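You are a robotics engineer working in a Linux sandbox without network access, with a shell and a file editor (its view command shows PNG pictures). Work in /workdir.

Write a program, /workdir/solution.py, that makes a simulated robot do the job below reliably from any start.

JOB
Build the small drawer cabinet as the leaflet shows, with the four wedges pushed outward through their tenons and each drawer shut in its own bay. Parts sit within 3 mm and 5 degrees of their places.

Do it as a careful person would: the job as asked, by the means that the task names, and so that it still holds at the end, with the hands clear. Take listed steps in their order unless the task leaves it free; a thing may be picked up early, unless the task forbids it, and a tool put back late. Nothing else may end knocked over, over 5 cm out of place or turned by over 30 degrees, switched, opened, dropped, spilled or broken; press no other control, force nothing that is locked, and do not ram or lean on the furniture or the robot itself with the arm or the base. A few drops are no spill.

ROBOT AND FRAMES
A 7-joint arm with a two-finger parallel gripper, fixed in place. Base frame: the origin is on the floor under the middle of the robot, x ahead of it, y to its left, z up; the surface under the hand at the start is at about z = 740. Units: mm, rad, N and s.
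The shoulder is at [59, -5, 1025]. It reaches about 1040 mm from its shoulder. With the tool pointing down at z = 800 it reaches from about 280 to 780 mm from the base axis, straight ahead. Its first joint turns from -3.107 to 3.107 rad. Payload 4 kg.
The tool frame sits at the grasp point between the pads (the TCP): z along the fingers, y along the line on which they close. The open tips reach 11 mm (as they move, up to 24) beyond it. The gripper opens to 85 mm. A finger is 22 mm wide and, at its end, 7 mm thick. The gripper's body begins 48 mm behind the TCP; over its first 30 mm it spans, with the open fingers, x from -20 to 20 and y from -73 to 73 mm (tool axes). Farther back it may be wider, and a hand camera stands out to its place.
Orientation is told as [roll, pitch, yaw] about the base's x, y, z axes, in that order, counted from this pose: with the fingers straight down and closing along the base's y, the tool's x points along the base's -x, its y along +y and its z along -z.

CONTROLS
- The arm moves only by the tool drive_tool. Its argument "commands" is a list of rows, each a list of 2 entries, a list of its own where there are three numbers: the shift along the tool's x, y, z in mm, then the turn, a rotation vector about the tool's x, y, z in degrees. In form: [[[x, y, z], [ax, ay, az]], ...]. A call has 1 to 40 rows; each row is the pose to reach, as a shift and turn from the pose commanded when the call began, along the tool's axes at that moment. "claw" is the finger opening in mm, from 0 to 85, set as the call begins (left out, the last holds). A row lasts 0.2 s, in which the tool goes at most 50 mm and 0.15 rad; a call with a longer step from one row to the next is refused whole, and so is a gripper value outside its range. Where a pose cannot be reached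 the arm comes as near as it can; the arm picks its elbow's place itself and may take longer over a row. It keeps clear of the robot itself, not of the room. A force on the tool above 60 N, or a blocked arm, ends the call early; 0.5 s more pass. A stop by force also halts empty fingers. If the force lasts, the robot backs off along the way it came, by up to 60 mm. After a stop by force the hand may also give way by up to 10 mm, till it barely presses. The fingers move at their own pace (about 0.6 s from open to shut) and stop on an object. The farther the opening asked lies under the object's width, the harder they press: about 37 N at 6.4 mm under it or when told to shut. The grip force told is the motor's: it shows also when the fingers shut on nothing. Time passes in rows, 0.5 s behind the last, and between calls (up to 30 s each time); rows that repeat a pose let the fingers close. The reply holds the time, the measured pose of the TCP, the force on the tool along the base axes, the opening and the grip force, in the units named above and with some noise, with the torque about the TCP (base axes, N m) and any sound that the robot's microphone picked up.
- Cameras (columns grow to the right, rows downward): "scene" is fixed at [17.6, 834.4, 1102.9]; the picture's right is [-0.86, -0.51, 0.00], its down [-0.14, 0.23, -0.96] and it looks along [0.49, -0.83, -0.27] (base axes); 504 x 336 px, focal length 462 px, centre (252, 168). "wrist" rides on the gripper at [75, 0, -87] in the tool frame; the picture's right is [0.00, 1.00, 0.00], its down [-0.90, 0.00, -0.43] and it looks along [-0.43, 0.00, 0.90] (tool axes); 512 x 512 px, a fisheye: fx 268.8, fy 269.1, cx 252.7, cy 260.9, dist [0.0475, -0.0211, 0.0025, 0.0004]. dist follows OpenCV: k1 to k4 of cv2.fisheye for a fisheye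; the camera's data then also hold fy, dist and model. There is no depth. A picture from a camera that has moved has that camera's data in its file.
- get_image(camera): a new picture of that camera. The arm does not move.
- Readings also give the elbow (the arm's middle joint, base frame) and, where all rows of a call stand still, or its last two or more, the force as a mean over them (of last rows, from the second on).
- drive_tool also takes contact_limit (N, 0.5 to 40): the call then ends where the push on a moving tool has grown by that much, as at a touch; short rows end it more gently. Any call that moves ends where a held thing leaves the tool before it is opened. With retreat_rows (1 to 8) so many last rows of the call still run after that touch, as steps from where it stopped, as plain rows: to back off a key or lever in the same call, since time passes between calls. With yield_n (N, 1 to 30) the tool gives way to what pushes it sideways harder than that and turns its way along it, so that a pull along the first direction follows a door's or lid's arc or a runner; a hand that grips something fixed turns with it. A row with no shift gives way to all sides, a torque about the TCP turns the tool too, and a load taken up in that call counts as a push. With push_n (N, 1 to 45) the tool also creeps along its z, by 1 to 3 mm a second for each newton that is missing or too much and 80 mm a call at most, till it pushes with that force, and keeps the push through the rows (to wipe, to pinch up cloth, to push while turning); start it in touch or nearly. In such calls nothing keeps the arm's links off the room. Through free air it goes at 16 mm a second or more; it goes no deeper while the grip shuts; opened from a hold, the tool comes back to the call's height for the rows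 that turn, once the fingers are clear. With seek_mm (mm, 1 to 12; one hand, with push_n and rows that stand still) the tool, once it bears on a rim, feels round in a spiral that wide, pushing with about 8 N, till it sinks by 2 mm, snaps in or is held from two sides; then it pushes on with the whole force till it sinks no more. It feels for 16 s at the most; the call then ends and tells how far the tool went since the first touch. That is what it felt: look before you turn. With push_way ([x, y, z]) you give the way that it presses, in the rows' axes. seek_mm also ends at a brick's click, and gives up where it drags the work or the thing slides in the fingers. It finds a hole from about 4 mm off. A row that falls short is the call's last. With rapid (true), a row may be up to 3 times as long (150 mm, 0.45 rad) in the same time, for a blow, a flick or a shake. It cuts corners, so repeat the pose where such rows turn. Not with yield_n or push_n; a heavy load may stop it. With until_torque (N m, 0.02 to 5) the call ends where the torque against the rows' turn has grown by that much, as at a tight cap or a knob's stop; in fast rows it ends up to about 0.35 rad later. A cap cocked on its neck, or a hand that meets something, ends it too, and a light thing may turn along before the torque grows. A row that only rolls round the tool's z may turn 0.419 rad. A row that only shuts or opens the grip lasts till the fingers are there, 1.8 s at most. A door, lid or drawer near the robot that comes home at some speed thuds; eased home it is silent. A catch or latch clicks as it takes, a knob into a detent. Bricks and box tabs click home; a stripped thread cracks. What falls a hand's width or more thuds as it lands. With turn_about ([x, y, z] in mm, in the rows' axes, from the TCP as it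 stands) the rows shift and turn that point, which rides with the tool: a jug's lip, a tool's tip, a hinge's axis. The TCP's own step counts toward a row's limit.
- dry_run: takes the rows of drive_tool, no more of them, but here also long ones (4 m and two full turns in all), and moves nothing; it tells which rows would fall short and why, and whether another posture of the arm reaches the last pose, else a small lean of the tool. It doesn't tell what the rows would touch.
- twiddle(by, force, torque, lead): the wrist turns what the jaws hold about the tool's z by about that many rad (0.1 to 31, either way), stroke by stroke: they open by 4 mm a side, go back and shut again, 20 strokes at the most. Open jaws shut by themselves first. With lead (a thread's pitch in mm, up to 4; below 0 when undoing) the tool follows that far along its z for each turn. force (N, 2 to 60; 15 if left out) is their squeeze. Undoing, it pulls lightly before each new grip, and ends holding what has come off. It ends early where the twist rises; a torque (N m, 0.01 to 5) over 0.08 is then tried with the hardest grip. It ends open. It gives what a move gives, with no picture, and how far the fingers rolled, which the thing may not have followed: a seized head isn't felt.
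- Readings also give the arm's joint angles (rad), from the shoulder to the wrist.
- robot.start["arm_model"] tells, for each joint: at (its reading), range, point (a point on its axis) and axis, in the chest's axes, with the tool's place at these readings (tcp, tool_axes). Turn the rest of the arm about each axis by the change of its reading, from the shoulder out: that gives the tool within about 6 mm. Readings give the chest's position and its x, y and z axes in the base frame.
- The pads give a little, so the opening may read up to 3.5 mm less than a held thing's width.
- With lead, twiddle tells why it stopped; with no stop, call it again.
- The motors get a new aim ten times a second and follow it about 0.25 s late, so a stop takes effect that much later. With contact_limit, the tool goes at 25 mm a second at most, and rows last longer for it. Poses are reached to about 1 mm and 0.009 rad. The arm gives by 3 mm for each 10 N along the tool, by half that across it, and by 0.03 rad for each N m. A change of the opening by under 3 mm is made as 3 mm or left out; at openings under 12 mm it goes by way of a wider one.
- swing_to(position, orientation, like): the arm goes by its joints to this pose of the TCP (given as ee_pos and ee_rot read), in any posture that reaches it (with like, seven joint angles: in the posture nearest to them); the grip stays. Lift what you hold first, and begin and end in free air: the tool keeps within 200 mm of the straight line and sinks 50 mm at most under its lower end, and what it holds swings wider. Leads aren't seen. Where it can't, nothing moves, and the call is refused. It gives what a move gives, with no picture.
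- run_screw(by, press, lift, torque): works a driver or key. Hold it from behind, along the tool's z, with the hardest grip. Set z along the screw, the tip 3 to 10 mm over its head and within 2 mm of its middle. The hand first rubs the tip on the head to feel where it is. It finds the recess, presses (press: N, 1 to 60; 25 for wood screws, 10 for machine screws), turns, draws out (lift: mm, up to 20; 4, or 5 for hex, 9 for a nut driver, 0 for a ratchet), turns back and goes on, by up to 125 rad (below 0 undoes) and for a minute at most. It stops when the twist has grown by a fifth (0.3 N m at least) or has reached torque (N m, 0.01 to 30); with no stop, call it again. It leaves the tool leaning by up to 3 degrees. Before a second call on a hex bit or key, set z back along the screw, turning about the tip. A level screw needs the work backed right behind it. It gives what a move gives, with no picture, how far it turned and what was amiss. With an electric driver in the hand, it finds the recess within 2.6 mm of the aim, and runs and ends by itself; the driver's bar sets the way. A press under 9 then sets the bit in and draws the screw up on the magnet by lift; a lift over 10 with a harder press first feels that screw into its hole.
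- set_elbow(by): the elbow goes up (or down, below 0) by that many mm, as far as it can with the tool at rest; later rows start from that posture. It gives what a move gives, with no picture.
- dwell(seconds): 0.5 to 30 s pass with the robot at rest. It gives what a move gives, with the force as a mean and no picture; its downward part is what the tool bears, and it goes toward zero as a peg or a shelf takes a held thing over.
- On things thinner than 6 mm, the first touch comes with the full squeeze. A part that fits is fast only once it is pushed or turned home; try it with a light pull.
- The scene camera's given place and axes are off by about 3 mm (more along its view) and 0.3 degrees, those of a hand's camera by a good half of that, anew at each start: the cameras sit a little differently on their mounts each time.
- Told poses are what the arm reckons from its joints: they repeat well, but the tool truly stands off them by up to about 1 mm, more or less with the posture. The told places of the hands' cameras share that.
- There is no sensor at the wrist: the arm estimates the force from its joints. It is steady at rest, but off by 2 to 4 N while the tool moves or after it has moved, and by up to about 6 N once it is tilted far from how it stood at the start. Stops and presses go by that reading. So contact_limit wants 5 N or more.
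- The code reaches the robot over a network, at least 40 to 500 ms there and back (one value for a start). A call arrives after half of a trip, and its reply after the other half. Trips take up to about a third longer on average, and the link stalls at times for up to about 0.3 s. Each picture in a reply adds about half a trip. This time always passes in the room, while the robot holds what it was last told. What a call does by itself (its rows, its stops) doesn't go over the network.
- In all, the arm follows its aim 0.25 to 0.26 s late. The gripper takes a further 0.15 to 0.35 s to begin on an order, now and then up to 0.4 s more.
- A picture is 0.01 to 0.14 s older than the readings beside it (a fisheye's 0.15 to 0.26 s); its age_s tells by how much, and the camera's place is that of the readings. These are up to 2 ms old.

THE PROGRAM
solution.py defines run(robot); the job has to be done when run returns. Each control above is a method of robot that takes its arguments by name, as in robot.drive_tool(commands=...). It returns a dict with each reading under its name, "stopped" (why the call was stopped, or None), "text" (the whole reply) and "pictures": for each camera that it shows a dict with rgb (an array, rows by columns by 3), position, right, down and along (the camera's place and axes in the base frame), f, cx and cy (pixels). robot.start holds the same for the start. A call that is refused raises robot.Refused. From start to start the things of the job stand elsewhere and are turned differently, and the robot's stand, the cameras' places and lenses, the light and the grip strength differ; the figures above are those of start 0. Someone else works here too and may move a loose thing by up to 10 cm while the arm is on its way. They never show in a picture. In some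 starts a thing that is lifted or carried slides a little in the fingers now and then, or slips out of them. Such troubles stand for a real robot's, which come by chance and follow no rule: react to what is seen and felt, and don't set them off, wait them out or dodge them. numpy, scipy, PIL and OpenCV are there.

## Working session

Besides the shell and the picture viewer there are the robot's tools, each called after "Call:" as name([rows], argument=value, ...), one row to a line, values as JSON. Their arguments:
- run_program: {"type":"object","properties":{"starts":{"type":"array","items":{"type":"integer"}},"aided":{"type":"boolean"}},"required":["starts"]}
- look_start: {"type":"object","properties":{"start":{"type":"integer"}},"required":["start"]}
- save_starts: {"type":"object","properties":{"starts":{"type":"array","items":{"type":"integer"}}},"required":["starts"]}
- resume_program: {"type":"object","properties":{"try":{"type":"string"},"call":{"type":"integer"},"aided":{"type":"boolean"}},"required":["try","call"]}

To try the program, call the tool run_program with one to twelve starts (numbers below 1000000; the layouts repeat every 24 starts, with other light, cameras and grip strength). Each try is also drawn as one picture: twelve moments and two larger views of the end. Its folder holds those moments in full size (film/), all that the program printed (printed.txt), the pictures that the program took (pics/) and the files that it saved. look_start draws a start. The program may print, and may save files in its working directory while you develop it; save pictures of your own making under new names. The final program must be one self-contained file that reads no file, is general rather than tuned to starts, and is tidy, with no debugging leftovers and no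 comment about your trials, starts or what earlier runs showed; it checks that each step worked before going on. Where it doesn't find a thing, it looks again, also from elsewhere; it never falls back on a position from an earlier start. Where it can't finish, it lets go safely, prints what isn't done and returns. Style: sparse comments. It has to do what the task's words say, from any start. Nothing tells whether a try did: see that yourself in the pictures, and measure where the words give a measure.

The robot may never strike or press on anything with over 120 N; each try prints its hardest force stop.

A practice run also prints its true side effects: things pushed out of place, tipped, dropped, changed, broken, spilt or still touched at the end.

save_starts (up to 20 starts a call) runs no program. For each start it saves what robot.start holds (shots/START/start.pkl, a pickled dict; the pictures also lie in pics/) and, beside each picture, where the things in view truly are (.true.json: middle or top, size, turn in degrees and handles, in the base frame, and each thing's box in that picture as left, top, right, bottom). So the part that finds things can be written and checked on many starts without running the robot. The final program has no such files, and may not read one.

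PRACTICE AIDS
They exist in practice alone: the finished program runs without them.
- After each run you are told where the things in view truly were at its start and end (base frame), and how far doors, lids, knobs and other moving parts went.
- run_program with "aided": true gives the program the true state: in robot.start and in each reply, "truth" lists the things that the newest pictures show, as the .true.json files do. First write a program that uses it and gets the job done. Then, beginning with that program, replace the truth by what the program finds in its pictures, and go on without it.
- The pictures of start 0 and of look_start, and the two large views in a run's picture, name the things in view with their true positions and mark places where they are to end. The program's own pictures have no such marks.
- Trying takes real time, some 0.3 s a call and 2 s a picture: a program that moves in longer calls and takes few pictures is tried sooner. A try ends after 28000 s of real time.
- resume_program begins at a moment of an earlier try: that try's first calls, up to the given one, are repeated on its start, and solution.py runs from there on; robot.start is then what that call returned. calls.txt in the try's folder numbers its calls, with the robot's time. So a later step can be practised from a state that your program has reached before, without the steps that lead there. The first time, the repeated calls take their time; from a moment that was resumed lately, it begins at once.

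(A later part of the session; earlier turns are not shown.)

View /workdir/tmp/a.png

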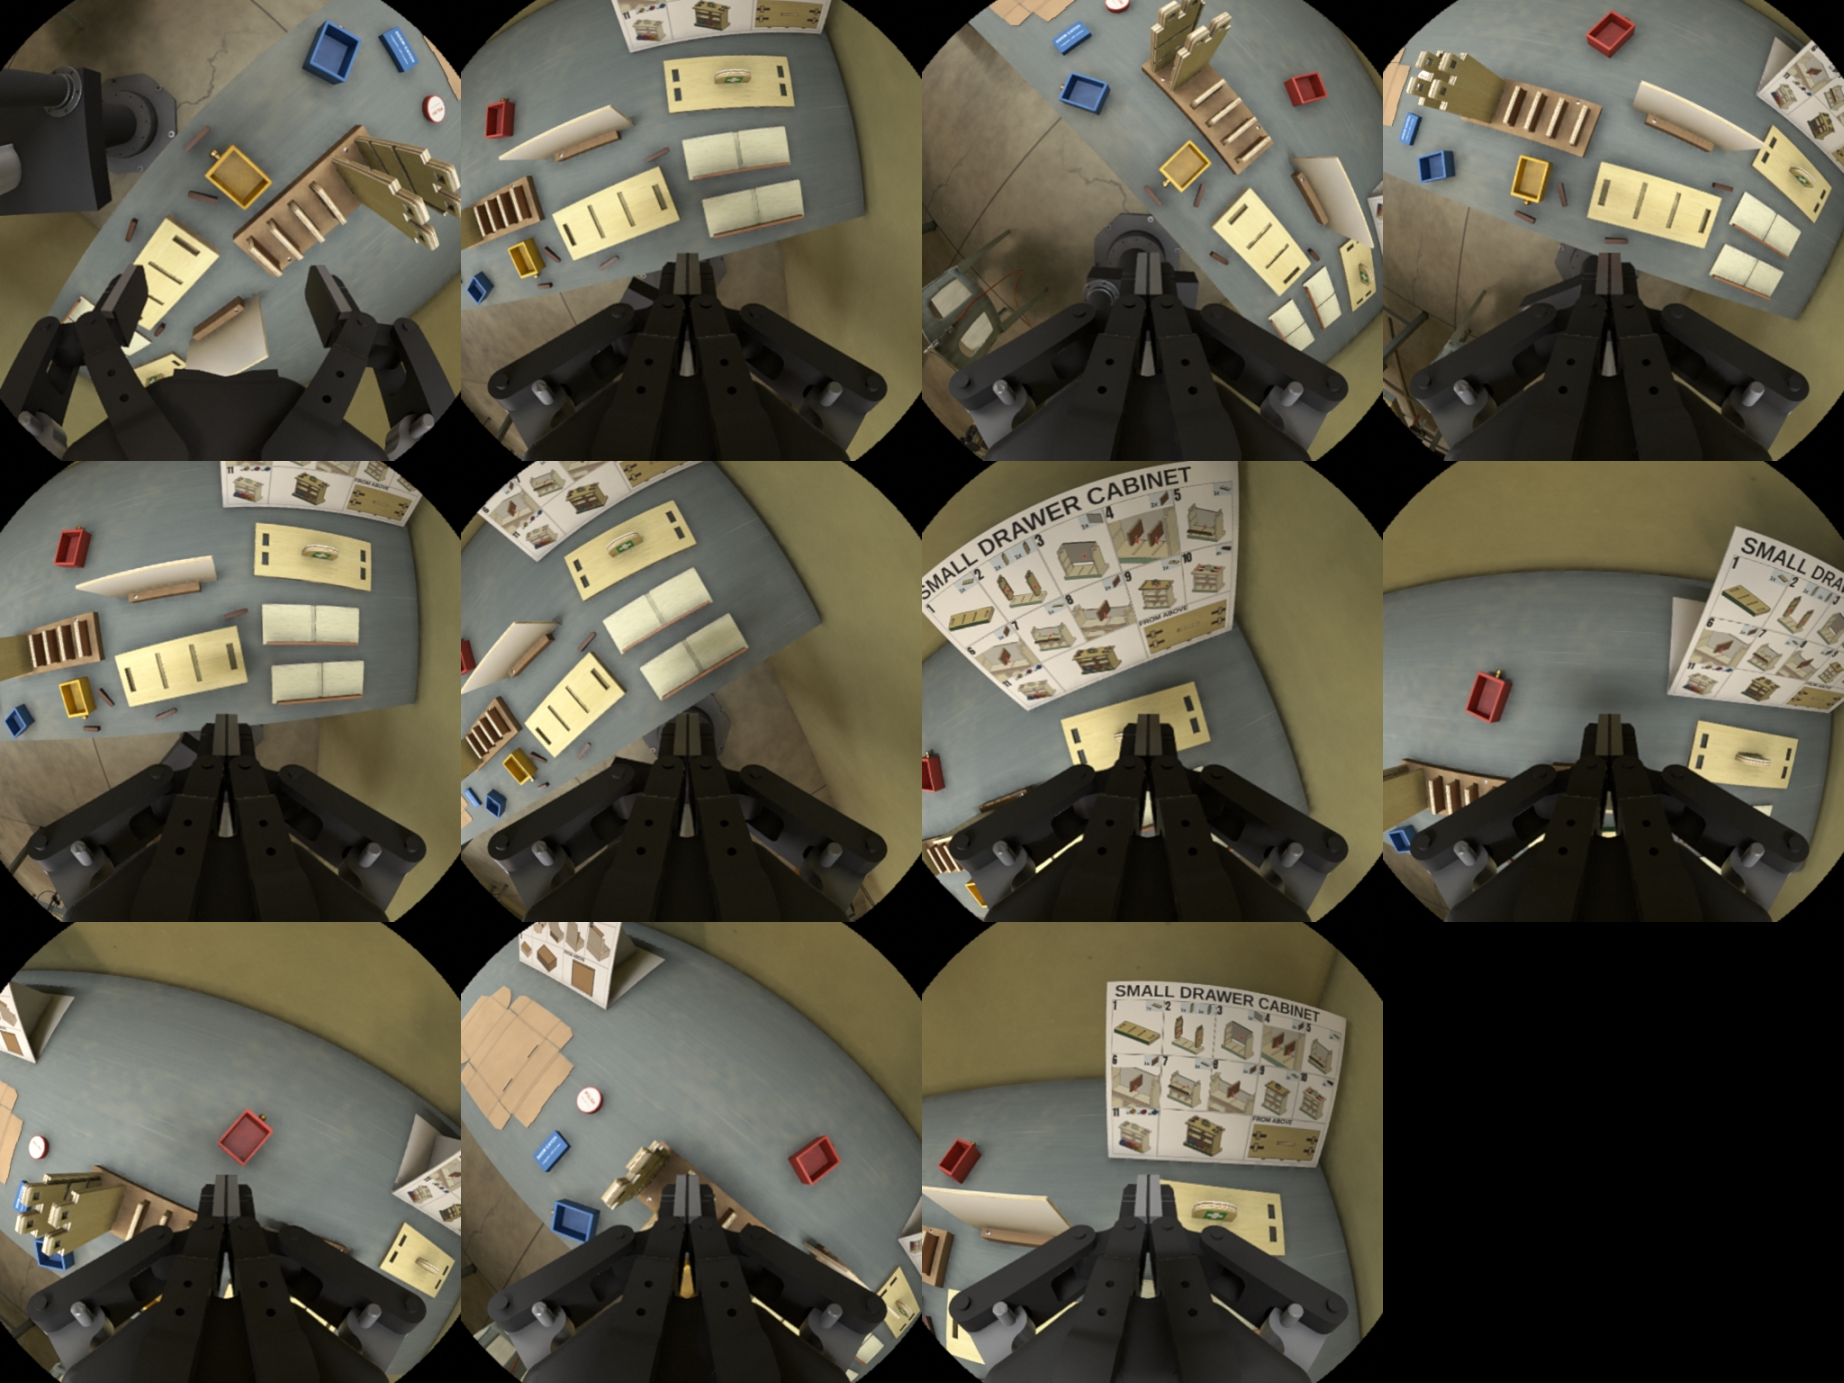

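```bash
cd /workdir && ls . src tmp runs && cat src/a_geom.py
```

```text
.:
base0.py
base1.py
build.py
debug.py
dev.py
leaf.py
lib0.py
mont.py
pics
runs
shots
solution.py
src
start0
tab.py
tmp

runs:
002_start1
004_start0
005_start0
006_start0
007_start0
008_start0
009_start0
009_start2
009_start3
009_start6
010_start0
010_start1
010_start10
010_start11
010_start2
010_start3
010_start4
010_start5
010_start6
010_start7
010_start8
010_start9
011_start7

src:
a_geom.py
b_see.py
d_arm.py

tmp:
a.png
b.png
c.png
ikm.py
k.py
leaf.png
m1.py
mount0.npy
survey_run.py
t1.py
v.py
"""Builds the small drawer cabinet: plinth, sides, back, dividers, shelves, top, wedges, drawers."""
import itertools

import cv2
import numpy as np
from scipy.spatial.transform import Rotation

TABLE = 740.0
X, Y, Z = np.eye(3)
DOWN = np.diag([1.0, -1.0, -1.0])
READ_ZERO = np.diag([-1.0, 1.0, -1.0])
UPPER_ARM, FOREARM = 420.8, 314.4


# ---------------------------------------------------------------- geometry

def spin(vector):
    return Rotation.from_rotvec(vector).as_matrix()


def frame(pos=(0, 0, 0), yaw=0.0, rot=None):
    T = np.eye(4)
    T[:3, :3] = spin(Z * np.radians(yaw)) if rot is None else rot
    T[:3, 3] = pos
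    return T


def inv(T):
    return frame(-T[:3, :3].T @ T[:3, 3], rot=T[:3, :3].T)


def apply(T, points):
    return np.asarray(points, float) @ T[:3, :3].T + T[:3, 3]


def shifted(T, shift):
    return frame(T[:3, 3] + shift, rot=T[:3, :3])


def nudged(T, step, pivot=(0, 0, 0)):
    """T moved by a shift and a rotation vector along its own axes, about a point of its own."""
    R = spin(step[3:6])
    return T @ frame(np.add(step[:3], pivot) - R @ pivot, rot=R)


def yaw_of(T):
    return np.degrees(np.arctan2(T[1, 0], T[0, 0]))


def lean_of(T):
    return np.degrees(np.arccos(np.clip(T[2, 2], -1, 1)))


def apart(A, B, point=(0, 0, 0)):
    turn = Rotation.from_matrix(A[:3, :3].T @ B[:3, :3]).magnitude()
    return np.linalg.norm(apply(A, point) - apply(B, point)), np.degrees(turn)


def unit(v):
    return v / (np.linalg.norm(v, axis=-1, keepdims=True) + 1e-12)


def wrap(a):
    return (a + np.pi) % (2 * np.pi) - np.pi


def grid(*axes):
    return np.stack(np.meshgrid(*axes, indexing='ij'), -1).reshape(-1, len(axes)).astype(float)


def span(lo, hi, step):
    return np.linspace(lo, hi, int(np.ceil((hi - lo) / step - 1e-6)) + 1)


class Boxes:
    """Oriented boxes, each given as (frame, (x0, x1, y0, y1, z0, z1))."""

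    def __init__(self, items):
        limits = np.array([b for _, b in items], float).reshape(-1, 3, 2)
        frames = np.array([T for T, _ in items]).reshape(-1, 4, 4)
        self.axes = frames[:, :3, :3]
        self.half = (limits[:, :, 1] - limits[:, :, 0]) / 2
        self.mid = np.einsum('nij,nj->ni', self.axes, limits.mean(2)) + frames[:, :3, 3]

    def local(self, points, pick=slice(None)):
        return (points[None] - self.mid[pick, None]) @ self.axes[pick]

    def distance(self, points, pick=slice(None)):
        q = np.abs(self.local(points, pick)) - self.half[pick, None]
        return np.sqrt((np.maximum(q, 0) ** 2).sum(-1)) + np.minimum(q.max(-1), 0)

    def clearance(self, balls, enough=30.0):
        """The smallest gap to balls given as rows of x, y, z, radius."""
        best = enough
        for chunk in np.array_split(balls, max(1, len(balls) // 300)):
            mid = chunk[:, :3].mean(0)
            reach = (np.linalg.norm(chunk[:, :3] - mid, axis=1) + chunk[:, 3]).max()
            pick = self.distance(mid[None])[:, 0] < reach + best
            if pick.any():
                best = min(best, (self.distance(chunk[:, :3], pick) - chunk[:, 3]).min())
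        return best

    def hide(self, eye, points, grow=-0.25):
        """Which points can't be seen from the eye."""
        if not len(self.mid) or not len(points):
            return np.zeros(len(points), bool)
        origin = self.local(eye[None])
        way = self.local(points) - origin + 1e-9
        half = self.half[:, None] + grow
        a, b = (-half - origin) / way, (half - origin) / way
        enter, leave = np.minimum(a, b).max(-1), np.maximum(a, b).min(-1)
        return ((enter < leave) & (enter < 1) & (leave > 0)).any(0)


# ---------------------------------------------------------------- the gripper

def finger_joints(gap):
    """In the tool's y, z: the pivots and ends of one finger's links, and how far its tip reaches."""
    a = np.arcsin((gap / 2 - 5.5) / 57)
    pivot, crank = np.array([12.7, -77.5]), np.array([30.6, -84.0])
    knuckle = pivot + 57 * np.array([np.sin(a), np.cos(a)])
    outer = crank + 32.5 * np.array([np.cos(0.5 - a), np.sin(0.5 - a)])
    return pivot, knuckle, knuckle + (19.5, -5), outer, crank, knuckle[1] + 45


def tip_reach(gap):
    return finger_joints(gap)[-1]


def finger_links(gap):
    """Bars of one finger: two ends in y, z, half the thickness and half the width."""
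    pivot, knuckle, heel, outer, crank, tip = finger_joints(gap)
    face = gap / 2
    return [((face + 3.25, tip - 3.25), (face + 3.25, tip - 34), 3.25, 11),
            ((face + 9.5, tip - 10), (face + 9.5, tip - 42), 3.5, 7.5),
            (knuckle, pivot, 6.5, 19), (knuckle, heel, 6.5, 14), (heel, outer, 7, 14), (outer, crank, 8, 8)]


def gripper_balls(gap):
    balls = []
    for a, b, r, width in finger_links(gap):
        steps = span(0, 1, 1.7 * r / np.linalg.norm(np.subtract(b, a)))
        for t, x in grid(steps, span(r - width, width - r, 1.9 * r)):
            y, z = np.add(a, t * np.subtract(b, a))
            balls += [(x, y, z, r), (x, -y, z, r)]
    balls += [(x, y, -62, 11) for x in (-8, 8) for y in (-12, 0, 12)]
    balls += [(0, y, -85, 20) for y in (-23, 0, 23)]
    balls += [(26 * np.cos(a), 26 * np.sin(a), -115, 14) for a in np.arange(10) * np.pi / 5]
    balls += [(0, 0, -z, 42) for z in range(140, 330, 25)]
    balls += [(-45, y, -z, 12) for y in (-9, 9) for z in (94, 107, 120)]
    balls += [(x, y, z, 10) for x, z in ((74, -102), (87, -97), (80, -114), (93, -109)) for y in (-6, 6)]
    balls += [(55, 0, -120, 11)] + [(x, y, -150, 21) for x in (52, 80) for y in (-27, 0, 27)]
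    return np.array(balls, float)


# ---------------------------------------------------------------- the parts

class Shape:
    """Solid boxes and sampled edges. A pale edge is brighter on its face's side."""

    def __init__(self, *boxes, step=4.0):
        self.boxes, self.step, self.samples = list(boxes), step, np.zeros((0, 13))
        self.limits = np.array(boxes, float).reshape(-1, 3, 2)
        self.lo, self.hi = self.limits[:, :, 0].min(0), self.limits[:, :, 1].max(0)
        self.middle = (self.lo + self.hi) / 2

    def edge(self, a, b, normal, pale=False):
        """Seen from outside, the face lies to the left of the way from a to b."""
        a, b = np.array(a, float), np.array(b, float)
        length = np.linalg.norm(b - a)
        count = max(2, round(length / self.step))
        along = unit(b - a)
        rest = np.r_[along, np.cross(along, normal), normal, pale]
        ends = min(1.5, length / 4) / length
        rows = [np.r_[a + t * (b - a), rest] for t in np.linspace(ends, 1 - ends, count)]
        self.samples = np.vstack([self.samples, rows])

    def face(self, points, normal, pale=False, hole=False, skip=()):
        points = np.array(points, float)
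        following = np.roll(points, -1, 0)
        forward = (np.cross(points, following).sum(0) @ normal > 0) != hole
        for k, (a, b) in enumerate(zip(points, following)):
            if k not in skip:
                self.edge(*((a, b) if forward else (b, a)), normal, pale)

    def flat(self, x0, x1, y0, y1, z, **how):
        self.face([(x0, y0, z), (x1, y0, z), (x1, y1, z), (x0, y1, z)], Z, **how)

    def prism(self, profile, x0, x1, skip=()):
        """A profile in y, z, given anticlockwise, drawn out along x."""
        for x, normal in ((x0, -X), (x1, X)):
            self.face([(x, *p) for p in profile], normal, skip=skip)
        for k, (a, b) in enumerate(zip(profile, profile[1:] + profile[:1])):
            if k not in skip:
                normal = unit(np.array([0.0, b[1] - a[1], a[0] - b[0]]))
                self.face([(x0, *a), (x1, *a), (x1, *b), (x0, *b)], normal)

    def block(self, x0, x1, y0, y1, z0, z1, skip=()):
        self.prism([(y0, z0), (y1, z0), (y1, z1), (y0, z1)], x0, x1, skip)

    def add(self, other, T):
        rows = other.samples.copy()
        rows[:, :12] = (rows[:, :12].reshape(-1, 3) @ T[:3, :3].T).reshape(-1, 12)
        rows[:, :3] += T[:3, 3]
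        self.samples = np.vstack([self.samples, rows])

    def balls(self):
        balls = []
        for limits in self.limits:
            r = min(6.0, np.ptp(limits, axis=1).min() / 2)
            centres = grid(*[span(lo + r, hi - r, 16) for lo, hi in limits])
            balls.append(np.c_[centres, np.full(len(centres), r)])
        return np.vstack(balls)


def plinth_shape():
    s = Shape((-125, 125, -55, 55, 0, 24))
    s.flat(-125, 125, -55, 55, 24, pale=True)
    for k in (-1, 1):
        s.flat(105 * k - 6.4, 105 * k + 6.4, -25.4, 25.4, 24, pale=True, hole=True)
        s.flat(34.5 * k - 4.9, 34.5 * k + 4.9, -38.9, 33.9, 24, pale=True, hole=True)
    return s


def side_shape(inward):
    """The origin lies between the shoulders; the grooved face looks along inward times x."""
    s = Shape((-6, 6, -45, 45, 0, 151.2), (-6, 6, -25, 25, -14, 0),
              (-6, 6, -33, -7, 151.2, 186), (-6, 6, 7, 33, 151.2, 186), step=5)
    half = [(25, -12), (25, 0), (45, 0), (45, 151.2), (33, 151.2), (33, 184), (7, 184), (7, 151.2)]
    s.prism(half + [(-y, z) for y, z in half[::-1]], -6, 6, skip=(5, 9, 15))
    for x, y in grid((-6, 6), (-20, 20)):
        s.face([(x, y - 5.4, 162.2), (x, y + 5.4, 162.2), (x, y + 5.4, 176), (x, y - 5.4, 176)], X * x / 6, hole=True)
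    for y0, y1, z0, z1 in ((-45, 33.6, 41.6, 51.4), (-45, 33.6, 96.6, 106.4), (33.6, 40.4, 0, 151.2)):
        corners = [(6 * inward, y, z) for y, z in ((y0, z0), (y1, z0), (y1, z1), (y0, z1))]
        s.face(corners, X * inward, hole=True, skip=(1, 3) if z0 else (0, 2))
    return s


def back_shape():
    s = Shape((-103.5, 103.5, -3, 3, 0, 151), step=6)
    s.block(-103.5, 103.5, -3, 3, 0.7, 150.6)
    return s


def divider_shape():
    s = Shape((-4.5, 4.5, -36, 36, 0, 49), step=3)
    s.block(-4.5, 4.5, -36, 36, 0.7, 48.3)
    return s


def shelf_shape():
    s = Shape((-103.5, 103.5, -39, 39, 0, 9), (-96, 96, -39, -33, 9, 23))
    for k in (-1, 1):
        corners = [(k * x, y, 9) for x, y in ((4.9, -33), (4.9, 33), (103.5, 33), (103.5, -39))]
        s.face(corners, Z, pale=True, skip=(1, 3))
        s.face([(k * x, y, 7.5) for x, y in ((7, 39), (100, 39), (100, 0))], Z, pale=True, skip=(1, 2))
    s.flat(-96, 96, -39, -33, 23)
    s.face([(-96, -39, 9), (96, -39, 9), (96, -39, 23), (-96, -39, 23)], -Y, skip=(0, 2))
    s.face([(-96, -33, 9), (96, -33, 9), (96, -33, 23), (-96, -33, 23)], Y, skip=(2,))
    s.edge((-103.5, -39, 0), (103.5, -39, 0), -Y)
    return s


def top_shape():
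    s = Shape((-125, 125, -55, 55, 0, 12), (-33, 33, -6, 6, 12, 44), (-22, 22, -6, 6, 44, 58))
    s.flat(-125, 125, -55, 55, 12, pale=True)
    for x, y in grid((-105, 105), (-20, 20)):
        s.flat(x - 6.4, x + 6.4, y - 13.4, y + 13.4, 12, pale=True, hole=True)
    return s


def wedge_shape():
    """The tip points along y."""
    s = Shape((-5, 5, -24, -8, 0, 14), (-5, 5, -8, 8, 0, 11.7), (-5, 5, 8, 24, 0, 8.5), step=2.5)
    s.face([(-5, 20, 9.6), (-5, -24, 16), (5, -24, 16), (5, 20, 9.6)], unit(np.array([0, 7, 48])), skip=(3,))
    s.face([(-5, -24, 0), (5, -24, 0), (5, -24, 16), (-5, -24, 16)], -Y, skip=(2,))
    s.edge((4, 24, 9), (-4, 24, 9), Z)
    s.edge((4, 23, 0.7), (-4, 23, 0.7), Y)
    for k in (-1, 1):
        s.face([(5 * k, y, z) for y, z in ((-24, 0), (20, 0), (20, 9.6), (-24, 16))], X * k, skip=(1, 2))
    return s


def drawer_shape():
    s = Shape((-29, -25, -39, 38, 0, 40), (25, 29, -39, 38, 0, 40), (-29, 29, -39, -33, 0, 40),
              (-28, 28, 35, 39, 0, 39), (-29, 29, -39, 38, 0, 4), (-6, 6, -55, -39, 11, 23), step=3)
    s.face([(-29, 35, 40), (-29, -39, 40), (29, -39, 40), (29, 35, 40)], Z, skip=(3,))
    s.flat(-25, 25, -33, 35, 40, hole=True)
    s.edge((27, 39, 38.6), (-27, 39, 38.6), Z)
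    for k in (-1, 1):
        s.face([(29 * k, y, z) for y, z in ((-39, 0), (37, 0), (37, 40), (-39, 40))], X * k, skip=(2,))
    s.face([(x, -39, z) for x, z in ((-29, 0), (29, 0), (29, 40), (-29, 40))], -Y, skip=(2,))
    return s


def stand_shape(length, width):
    s = Shape((-length / 2, length / 2, -width / 2, width / 2, 0, 24), step=6)
    s.flat(-length / 2, length / 2, -width / 2, width / 2, 24)
    return s


SHAPES = {'plinth': plinth_shape(), 'left side': side_shape(1), 'right side': side_shape(-1), 'back': back_shape(),
          'divider': divider_shape(), 'shelf': shelf_shape(), 'top': top_shape(), 'wedge': wedge_shape(),
          'drawer': drawer_shape(), 'rack': stand_shape(280, 104), 'holder': stand_shape(140, 40)}
```

```bash
cd /workdir && cat src/b_see.py
```

```text
# ---------------------------------------------------------------- pictures

def camera_pose(picture):
    axes = np.array([picture[k] for k in ('right', 'down', 'along')], float).T
    return frame(picture['position'], rot=Rotation.from_matrix(axes).as_matrix())


class View:
    """A picture of the hand camera. mount corrects the camera's told place."""

    def __init__(self, picture, hand_eye, gap, mount):
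        self.lens = picture['f'], picture['fy'], picture['cx'], picture['cy'], np.asarray(picture['dist'])
        self.told = camera_pose(picture)
        self.tool, self.gap, self.mount = self.told @ inv(hand_eye), gap, mount
        self.rgb = np.asarray(picture['rgb'], np.float32)
        r, g, b = cv2.split(cv2.GaussianBlur(self.rgb, (0, 0), 0.6))
        self.tones = cv2.merge([(r + g + b) / 3, r - g, (r + g) / 2 - b])
        self.open = self.unmasked()

    @property
    def camera(self):
        return self.told @ self.mount

    @property
    def eye(self):
        return self.camera[:3, 3]

    def project(self, points):
        fx, fy, cx, cy, k = self.lens
        c = apply(inv(self.camera), points)
        r = np.hypot(c[..., 0], c[..., 1]) + 1e-9
        t = np.minimum(np.arctan2(r, c[..., 2]), 1.5)
        t2 = t * t
        scale = t * (1 + t2 * (k[0] + t2 * (k[1] + t2 * (k[2] + t2 * k[3])))) / r
        return np.stack([cx + fx * scale * c[..., 0], cy + fy * scale * c[..., 1]], -1)

    def unmasked(self):
        """The pixels that neither the lens's rim nor the gripper covers."""
        mask = np.zeros(self.rgb.shape[:2], np.uint8)
        cv2.circle(mask, (round(self.lens[2]), round(self.lens[3])), 292, 1, -1)
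        mask[:3], mask[-3:], mask[:, :3], mask[:, -3:] = 0, 0, 0, 0
        solids = [[(x, y, z) for x in (-20, 20) for y, z in ((-22, -50), (22, -50), (-45, -85), (45, -85))]]
        for a, b, r, width in finger_links(min(self.gap, 85)):
            along = unit(np.subtract(b, a)) * r
            across = np.array([along[1], -along[0]])
            ends = [end + k * across for end in (a - along, b + along) for k in (-1, 1)]
            solids += [[(x, side * y, z) for x in (-width, width) for y, z in ends] for side in (-1, 1)]
        for corners in np.array(solids, float):
            points = np.vstack([corners, (corners[:, None] + corners).reshape(-1, 3) / 2])
            hull = cv2.convexHull(self.project(apply(self.tool, points)).round().astype(np.int32))
            cv2.fillConvexPoly(mask, hull, 0)
        return cv2.erode(mask, np.ones((7, 7), np.uint8))

    def sample(self, image, uv, smooth=True):
        flat = np.asarray(uv, np.float32).reshape(-1, 2)
        padded = np.vstack([flat, np.zeros((-len(flat) % 512, 2), np.float32)]).reshape(-1, 512, 2)
        out = cv2.remap(image, padded, None, cv2.INTER_LINEAR if smooth else cv2.INTER_NEAREST)
        return out.reshape(-1, *image.shape[2:])[:len(flat)].reshape(*uv.shape[:-1], *image.shape[2:])

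    def sees(self, points, solids):
        seen = self.sample(self.open, self.project(points), False) > 0
        seen[seen] = ~solids.hide(self.eye, points[seen])
        return seen


class Edges:
    """The edge strength across each visible edge sample of a shape, within reach pixels."""
    STEP = 0.5

    def __init__(self, view, shape, T, others, reach):
        self.view, s = view, shape.samples
        points = apply(T, s[:, :3])
        along, out, normal = (s[:, k:k + 3] @ T[:3, :3].T for k in (3, 6, 9))
        facing = (unit(view.eye - points) * normal).sum(1) > 0.06
        solids = Boxes([(T, b) for b in shape.boxes] + others)
        self.index = np.flatnonzero(facing)
        if len(self.index):
            self.index = self.index[view.sees(points[facing] + 0.1 * normal[facing], solids)]
        self.count = len(self.index)
        if not self.count:
            return
        self.points, along, out = points[self.index], along[self.index], out[self.index]
        self.uv = view.project(self.points)
        lens = np.stack([view.project(self.points + 0.1 * e) - self.uv for e in np.eye(3)], -1) * 10
        tangent = unit(np.einsum('nij,nj->ni', lens, along))
        across = tangent[:, ::-1] * (1, -1)
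        across *= np.sign(np.einsum('ni,nij,nj->n', across, lens, out))[:, None]
        self.across, self.pull = across, np.einsum('ni,nij->nj', across, lens)
        self.offsets = np.arange(-reach, reach + 0.01, self.STEP)
        wide = np.arange(-reach - 0.5, reach + 0.51, self.STEP)
        uv = self.uv[:, None] + wide[:, None] * across[:, None]
        tones = sum(view.sample(view.tones, uv + k * tangent[:, None]) for k in (-1.3, 0, 1.3)) / 3
        fall = tones[:, :-2] - tones[:, 2:]
        pale = s[self.index, 12:13] > 0
        strength = np.where(pale, fall[..., 0] + 0.5 * fall[..., 2],
                            np.sqrt((fall ** 2) @ (1.0, 2.0, 1.5)))
        self.strength = np.maximum(strength, 0) * view.sample(view.open, uv[:, 1:-1], False)
        self.level = 1.5 + 0.04 * tones[:, 1:-1, 0]

    def peaks(self):
        """For each offset: how much it counts as an edge, and the exact offset of that edge."""
        g = self.strength
        left, right = np.roll(g, 1, 1), np.roll(g, -1, 1)
        peak = (g >= left) & (g > right)
        peak[:, [0, -1]] = False
        exact = self.offsets + self.STEP * np.clip((right - left) / (2 * (2 * g - left - right) + 1e-6), -1, 1)
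        nearby = cv2.dilate(g.astype(np.float32), np.ones((1, 11), np.uint8))
        return peak * g ** 2 / (g ** 2 + self.level ** 2) * g / (nearby + 1e-6), exact

    def match(self, width):
        """The offset to the likeliest edge of each sample, and its weight."""
        worth, exact = self.peaks()
        worth = worth * np.exp(-0.5 * (exact / width) ** 2)
        best, rows = worth.argmax(1), np.arange(self.count)
        return exact[rows, best], worth[rows, best]

    def jacobian(self, T, pivot):
        arm = self.points - apply(T, pivot)
        return np.hstack([self.pull @ T[:3, :3], np.cross(arm, self.pull) @ T[:3, :3]])


def spread(x=0.0, y=0.0, z=0.0, rx=0.0, ry=0.0, rz=0.0):
    """How far a pose may be off along and about its own axes, in mm and degrees."""
    return np.r_[x, y, z, np.radians([rx, ry, rz])]


def edges_in(views, shape, T, others, reach):
    return [e for e in (Edges(v, shape, T, others, reach) for v in views) if e.count]


def search(views, shape, T, limits, others, pivot):
    """The best poses on a grid over the three loosest ways to move."""
    size = np.r_[1, 1, 1, np.full(3, np.linalg.norm(shape.hi - shape.lo) / 2)]
    loose = np.argsort(-limits * size)[:3]
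    found = edges_in(views, shape, T, others, 2)
    if not found:
        return []
    J = np.vstack([e.jacobian(T, pivot) for e in found])[:, loose]
    pixels = np.percentile(np.abs(J), 90, axis=0) * limits[loose]
    steps = grid(*[np.linspace(-1, 1, 2 * int(np.clip(np.ceil(p / 1.5), 1, 9)) + 1) for p in pixels])
    steps *= limits[loose]
    reach = int(np.clip(pixels.sum(), 4, 40))
    worth = np.vstack([e.peaks()[0] for e in edges_in(views, shape, T, others, reach)]).astype(np.float32)
    blur = max(2.0, pixels.max() / 5)
    worth = np.minimum(cv2.GaussianBlur(worth, (0, 1), blur) * blur * 2.5, 1)
    rows = np.arange(0, len(J), max(1, len(J) // 250))
    at = np.clip(np.rint((steps @ J[rows].T + reach) / Edges.STEP).astype(int), 0, worth.shape[1] - 1)
    score, poses = worth[rows, at].mean(1), []
    for _ in range(2):
        best = steps[score.argmax()]
        step = np.zeros(6)
        step[loose] = best
        poses.append(nudged(T, step, pivot))
        score[np.sqrt((((steps - best) @ J[rows].T) ** 2).mean(1)) < 3] = -1
    return poses


class Fit:
    """A shape's pose, refined until its edges lie on those in the pictures."""

    def __init__(self, views, shape, T, limits, others=(), pivot=None, coarse=True):
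        self.views, self.shape, self.others, self.limits = views, shape, list(others), limits
        self.pivot = shape.middle if pivot is None else np.array(pivot, float)
        self.prior = T
        starts = [T] + (search(views, shape, T, limits, self.others, self.pivot) if coarse else [])
        self.score, self.count, self.T, self.doubt = max((self.refine(s) for s in starts), key=lambda r: r[0])

    def refine(self, T):
        free = self.limits > 0
        stiff = 4 / self.limits[free] ** 2
        for width in (2.5, 1.8, 1.2, 0.9, 0.7):
            found = edges_in(self.views, self.shape, T, self.others, 6 if width > 1.5 else 4)
            if sum(e.count for e in found) < 8:
                return 0.0, 0, T, self.limits
            J = np.vstack([e.jacobian(T, self.pivot) for e in found])[:, free]
            offset, worth = np.hstack([e.match(width) for e in found])
            back = inv(T) @ self.prior
            home = np.r_[apply(back, self.pivot) - self.pivot, Rotation.from_matrix(back[:3, :3]).as_rotvec()]
            normal = J.T @ (J * worth[:, None]) + np.diag(stiff)
            step = np.zeros(6)
            step[free] = np.linalg.solve(normal, J.T @ (offset * worth) + stiff * home[free])
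            T = nudged(T, step, self.pivot)
        doubt = np.zeros(6)
        doubt[free] = np.sqrt(np.diag(np.linalg.inv(normal)))
        return worth.mean(), len(worth), T, doubt


def calibrate(views, shape, T, others):
    """Corrects the camera's mount, which the views share, from a flat part seen from several sides."""
    mount, total = views[0].mount, np.zeros(10)
    stiff = 1 / np.r_[50, 50, 0.7, 1, 2, 2, 3, 0.004, 0.004, 0.004] ** 2
    for width in (7, 5, 4, 3, 2, 1.5, 1, 1, 0.8):
        found = edges_in(views, shape, T, others, 12 if width > 2 else 5)
        J = np.vstack([np.hstack([e.jacobian(T, shape.middle)[:, [0, 1, 2, 5]],
                                  -e.jacobian(e.view.camera, (0, 0, 0))]) for e in found])
        offset, worth = np.hstack([e.match(width) for e in found])
        weight = worth * 0.2
        step = np.linalg.solve(J.T @ (J * weight[:, None]) + np.diag(stiff), J.T @ (offset * weight) - stiff * total)
        total += step
        T = nudged(T, np.r_[step[:3], 0, 0, step[3]], shape.middle)
        mount[:] = nudged(mount, step[4:])
    return T, min(e.match(1.0)[1].mean() for e in found)
```

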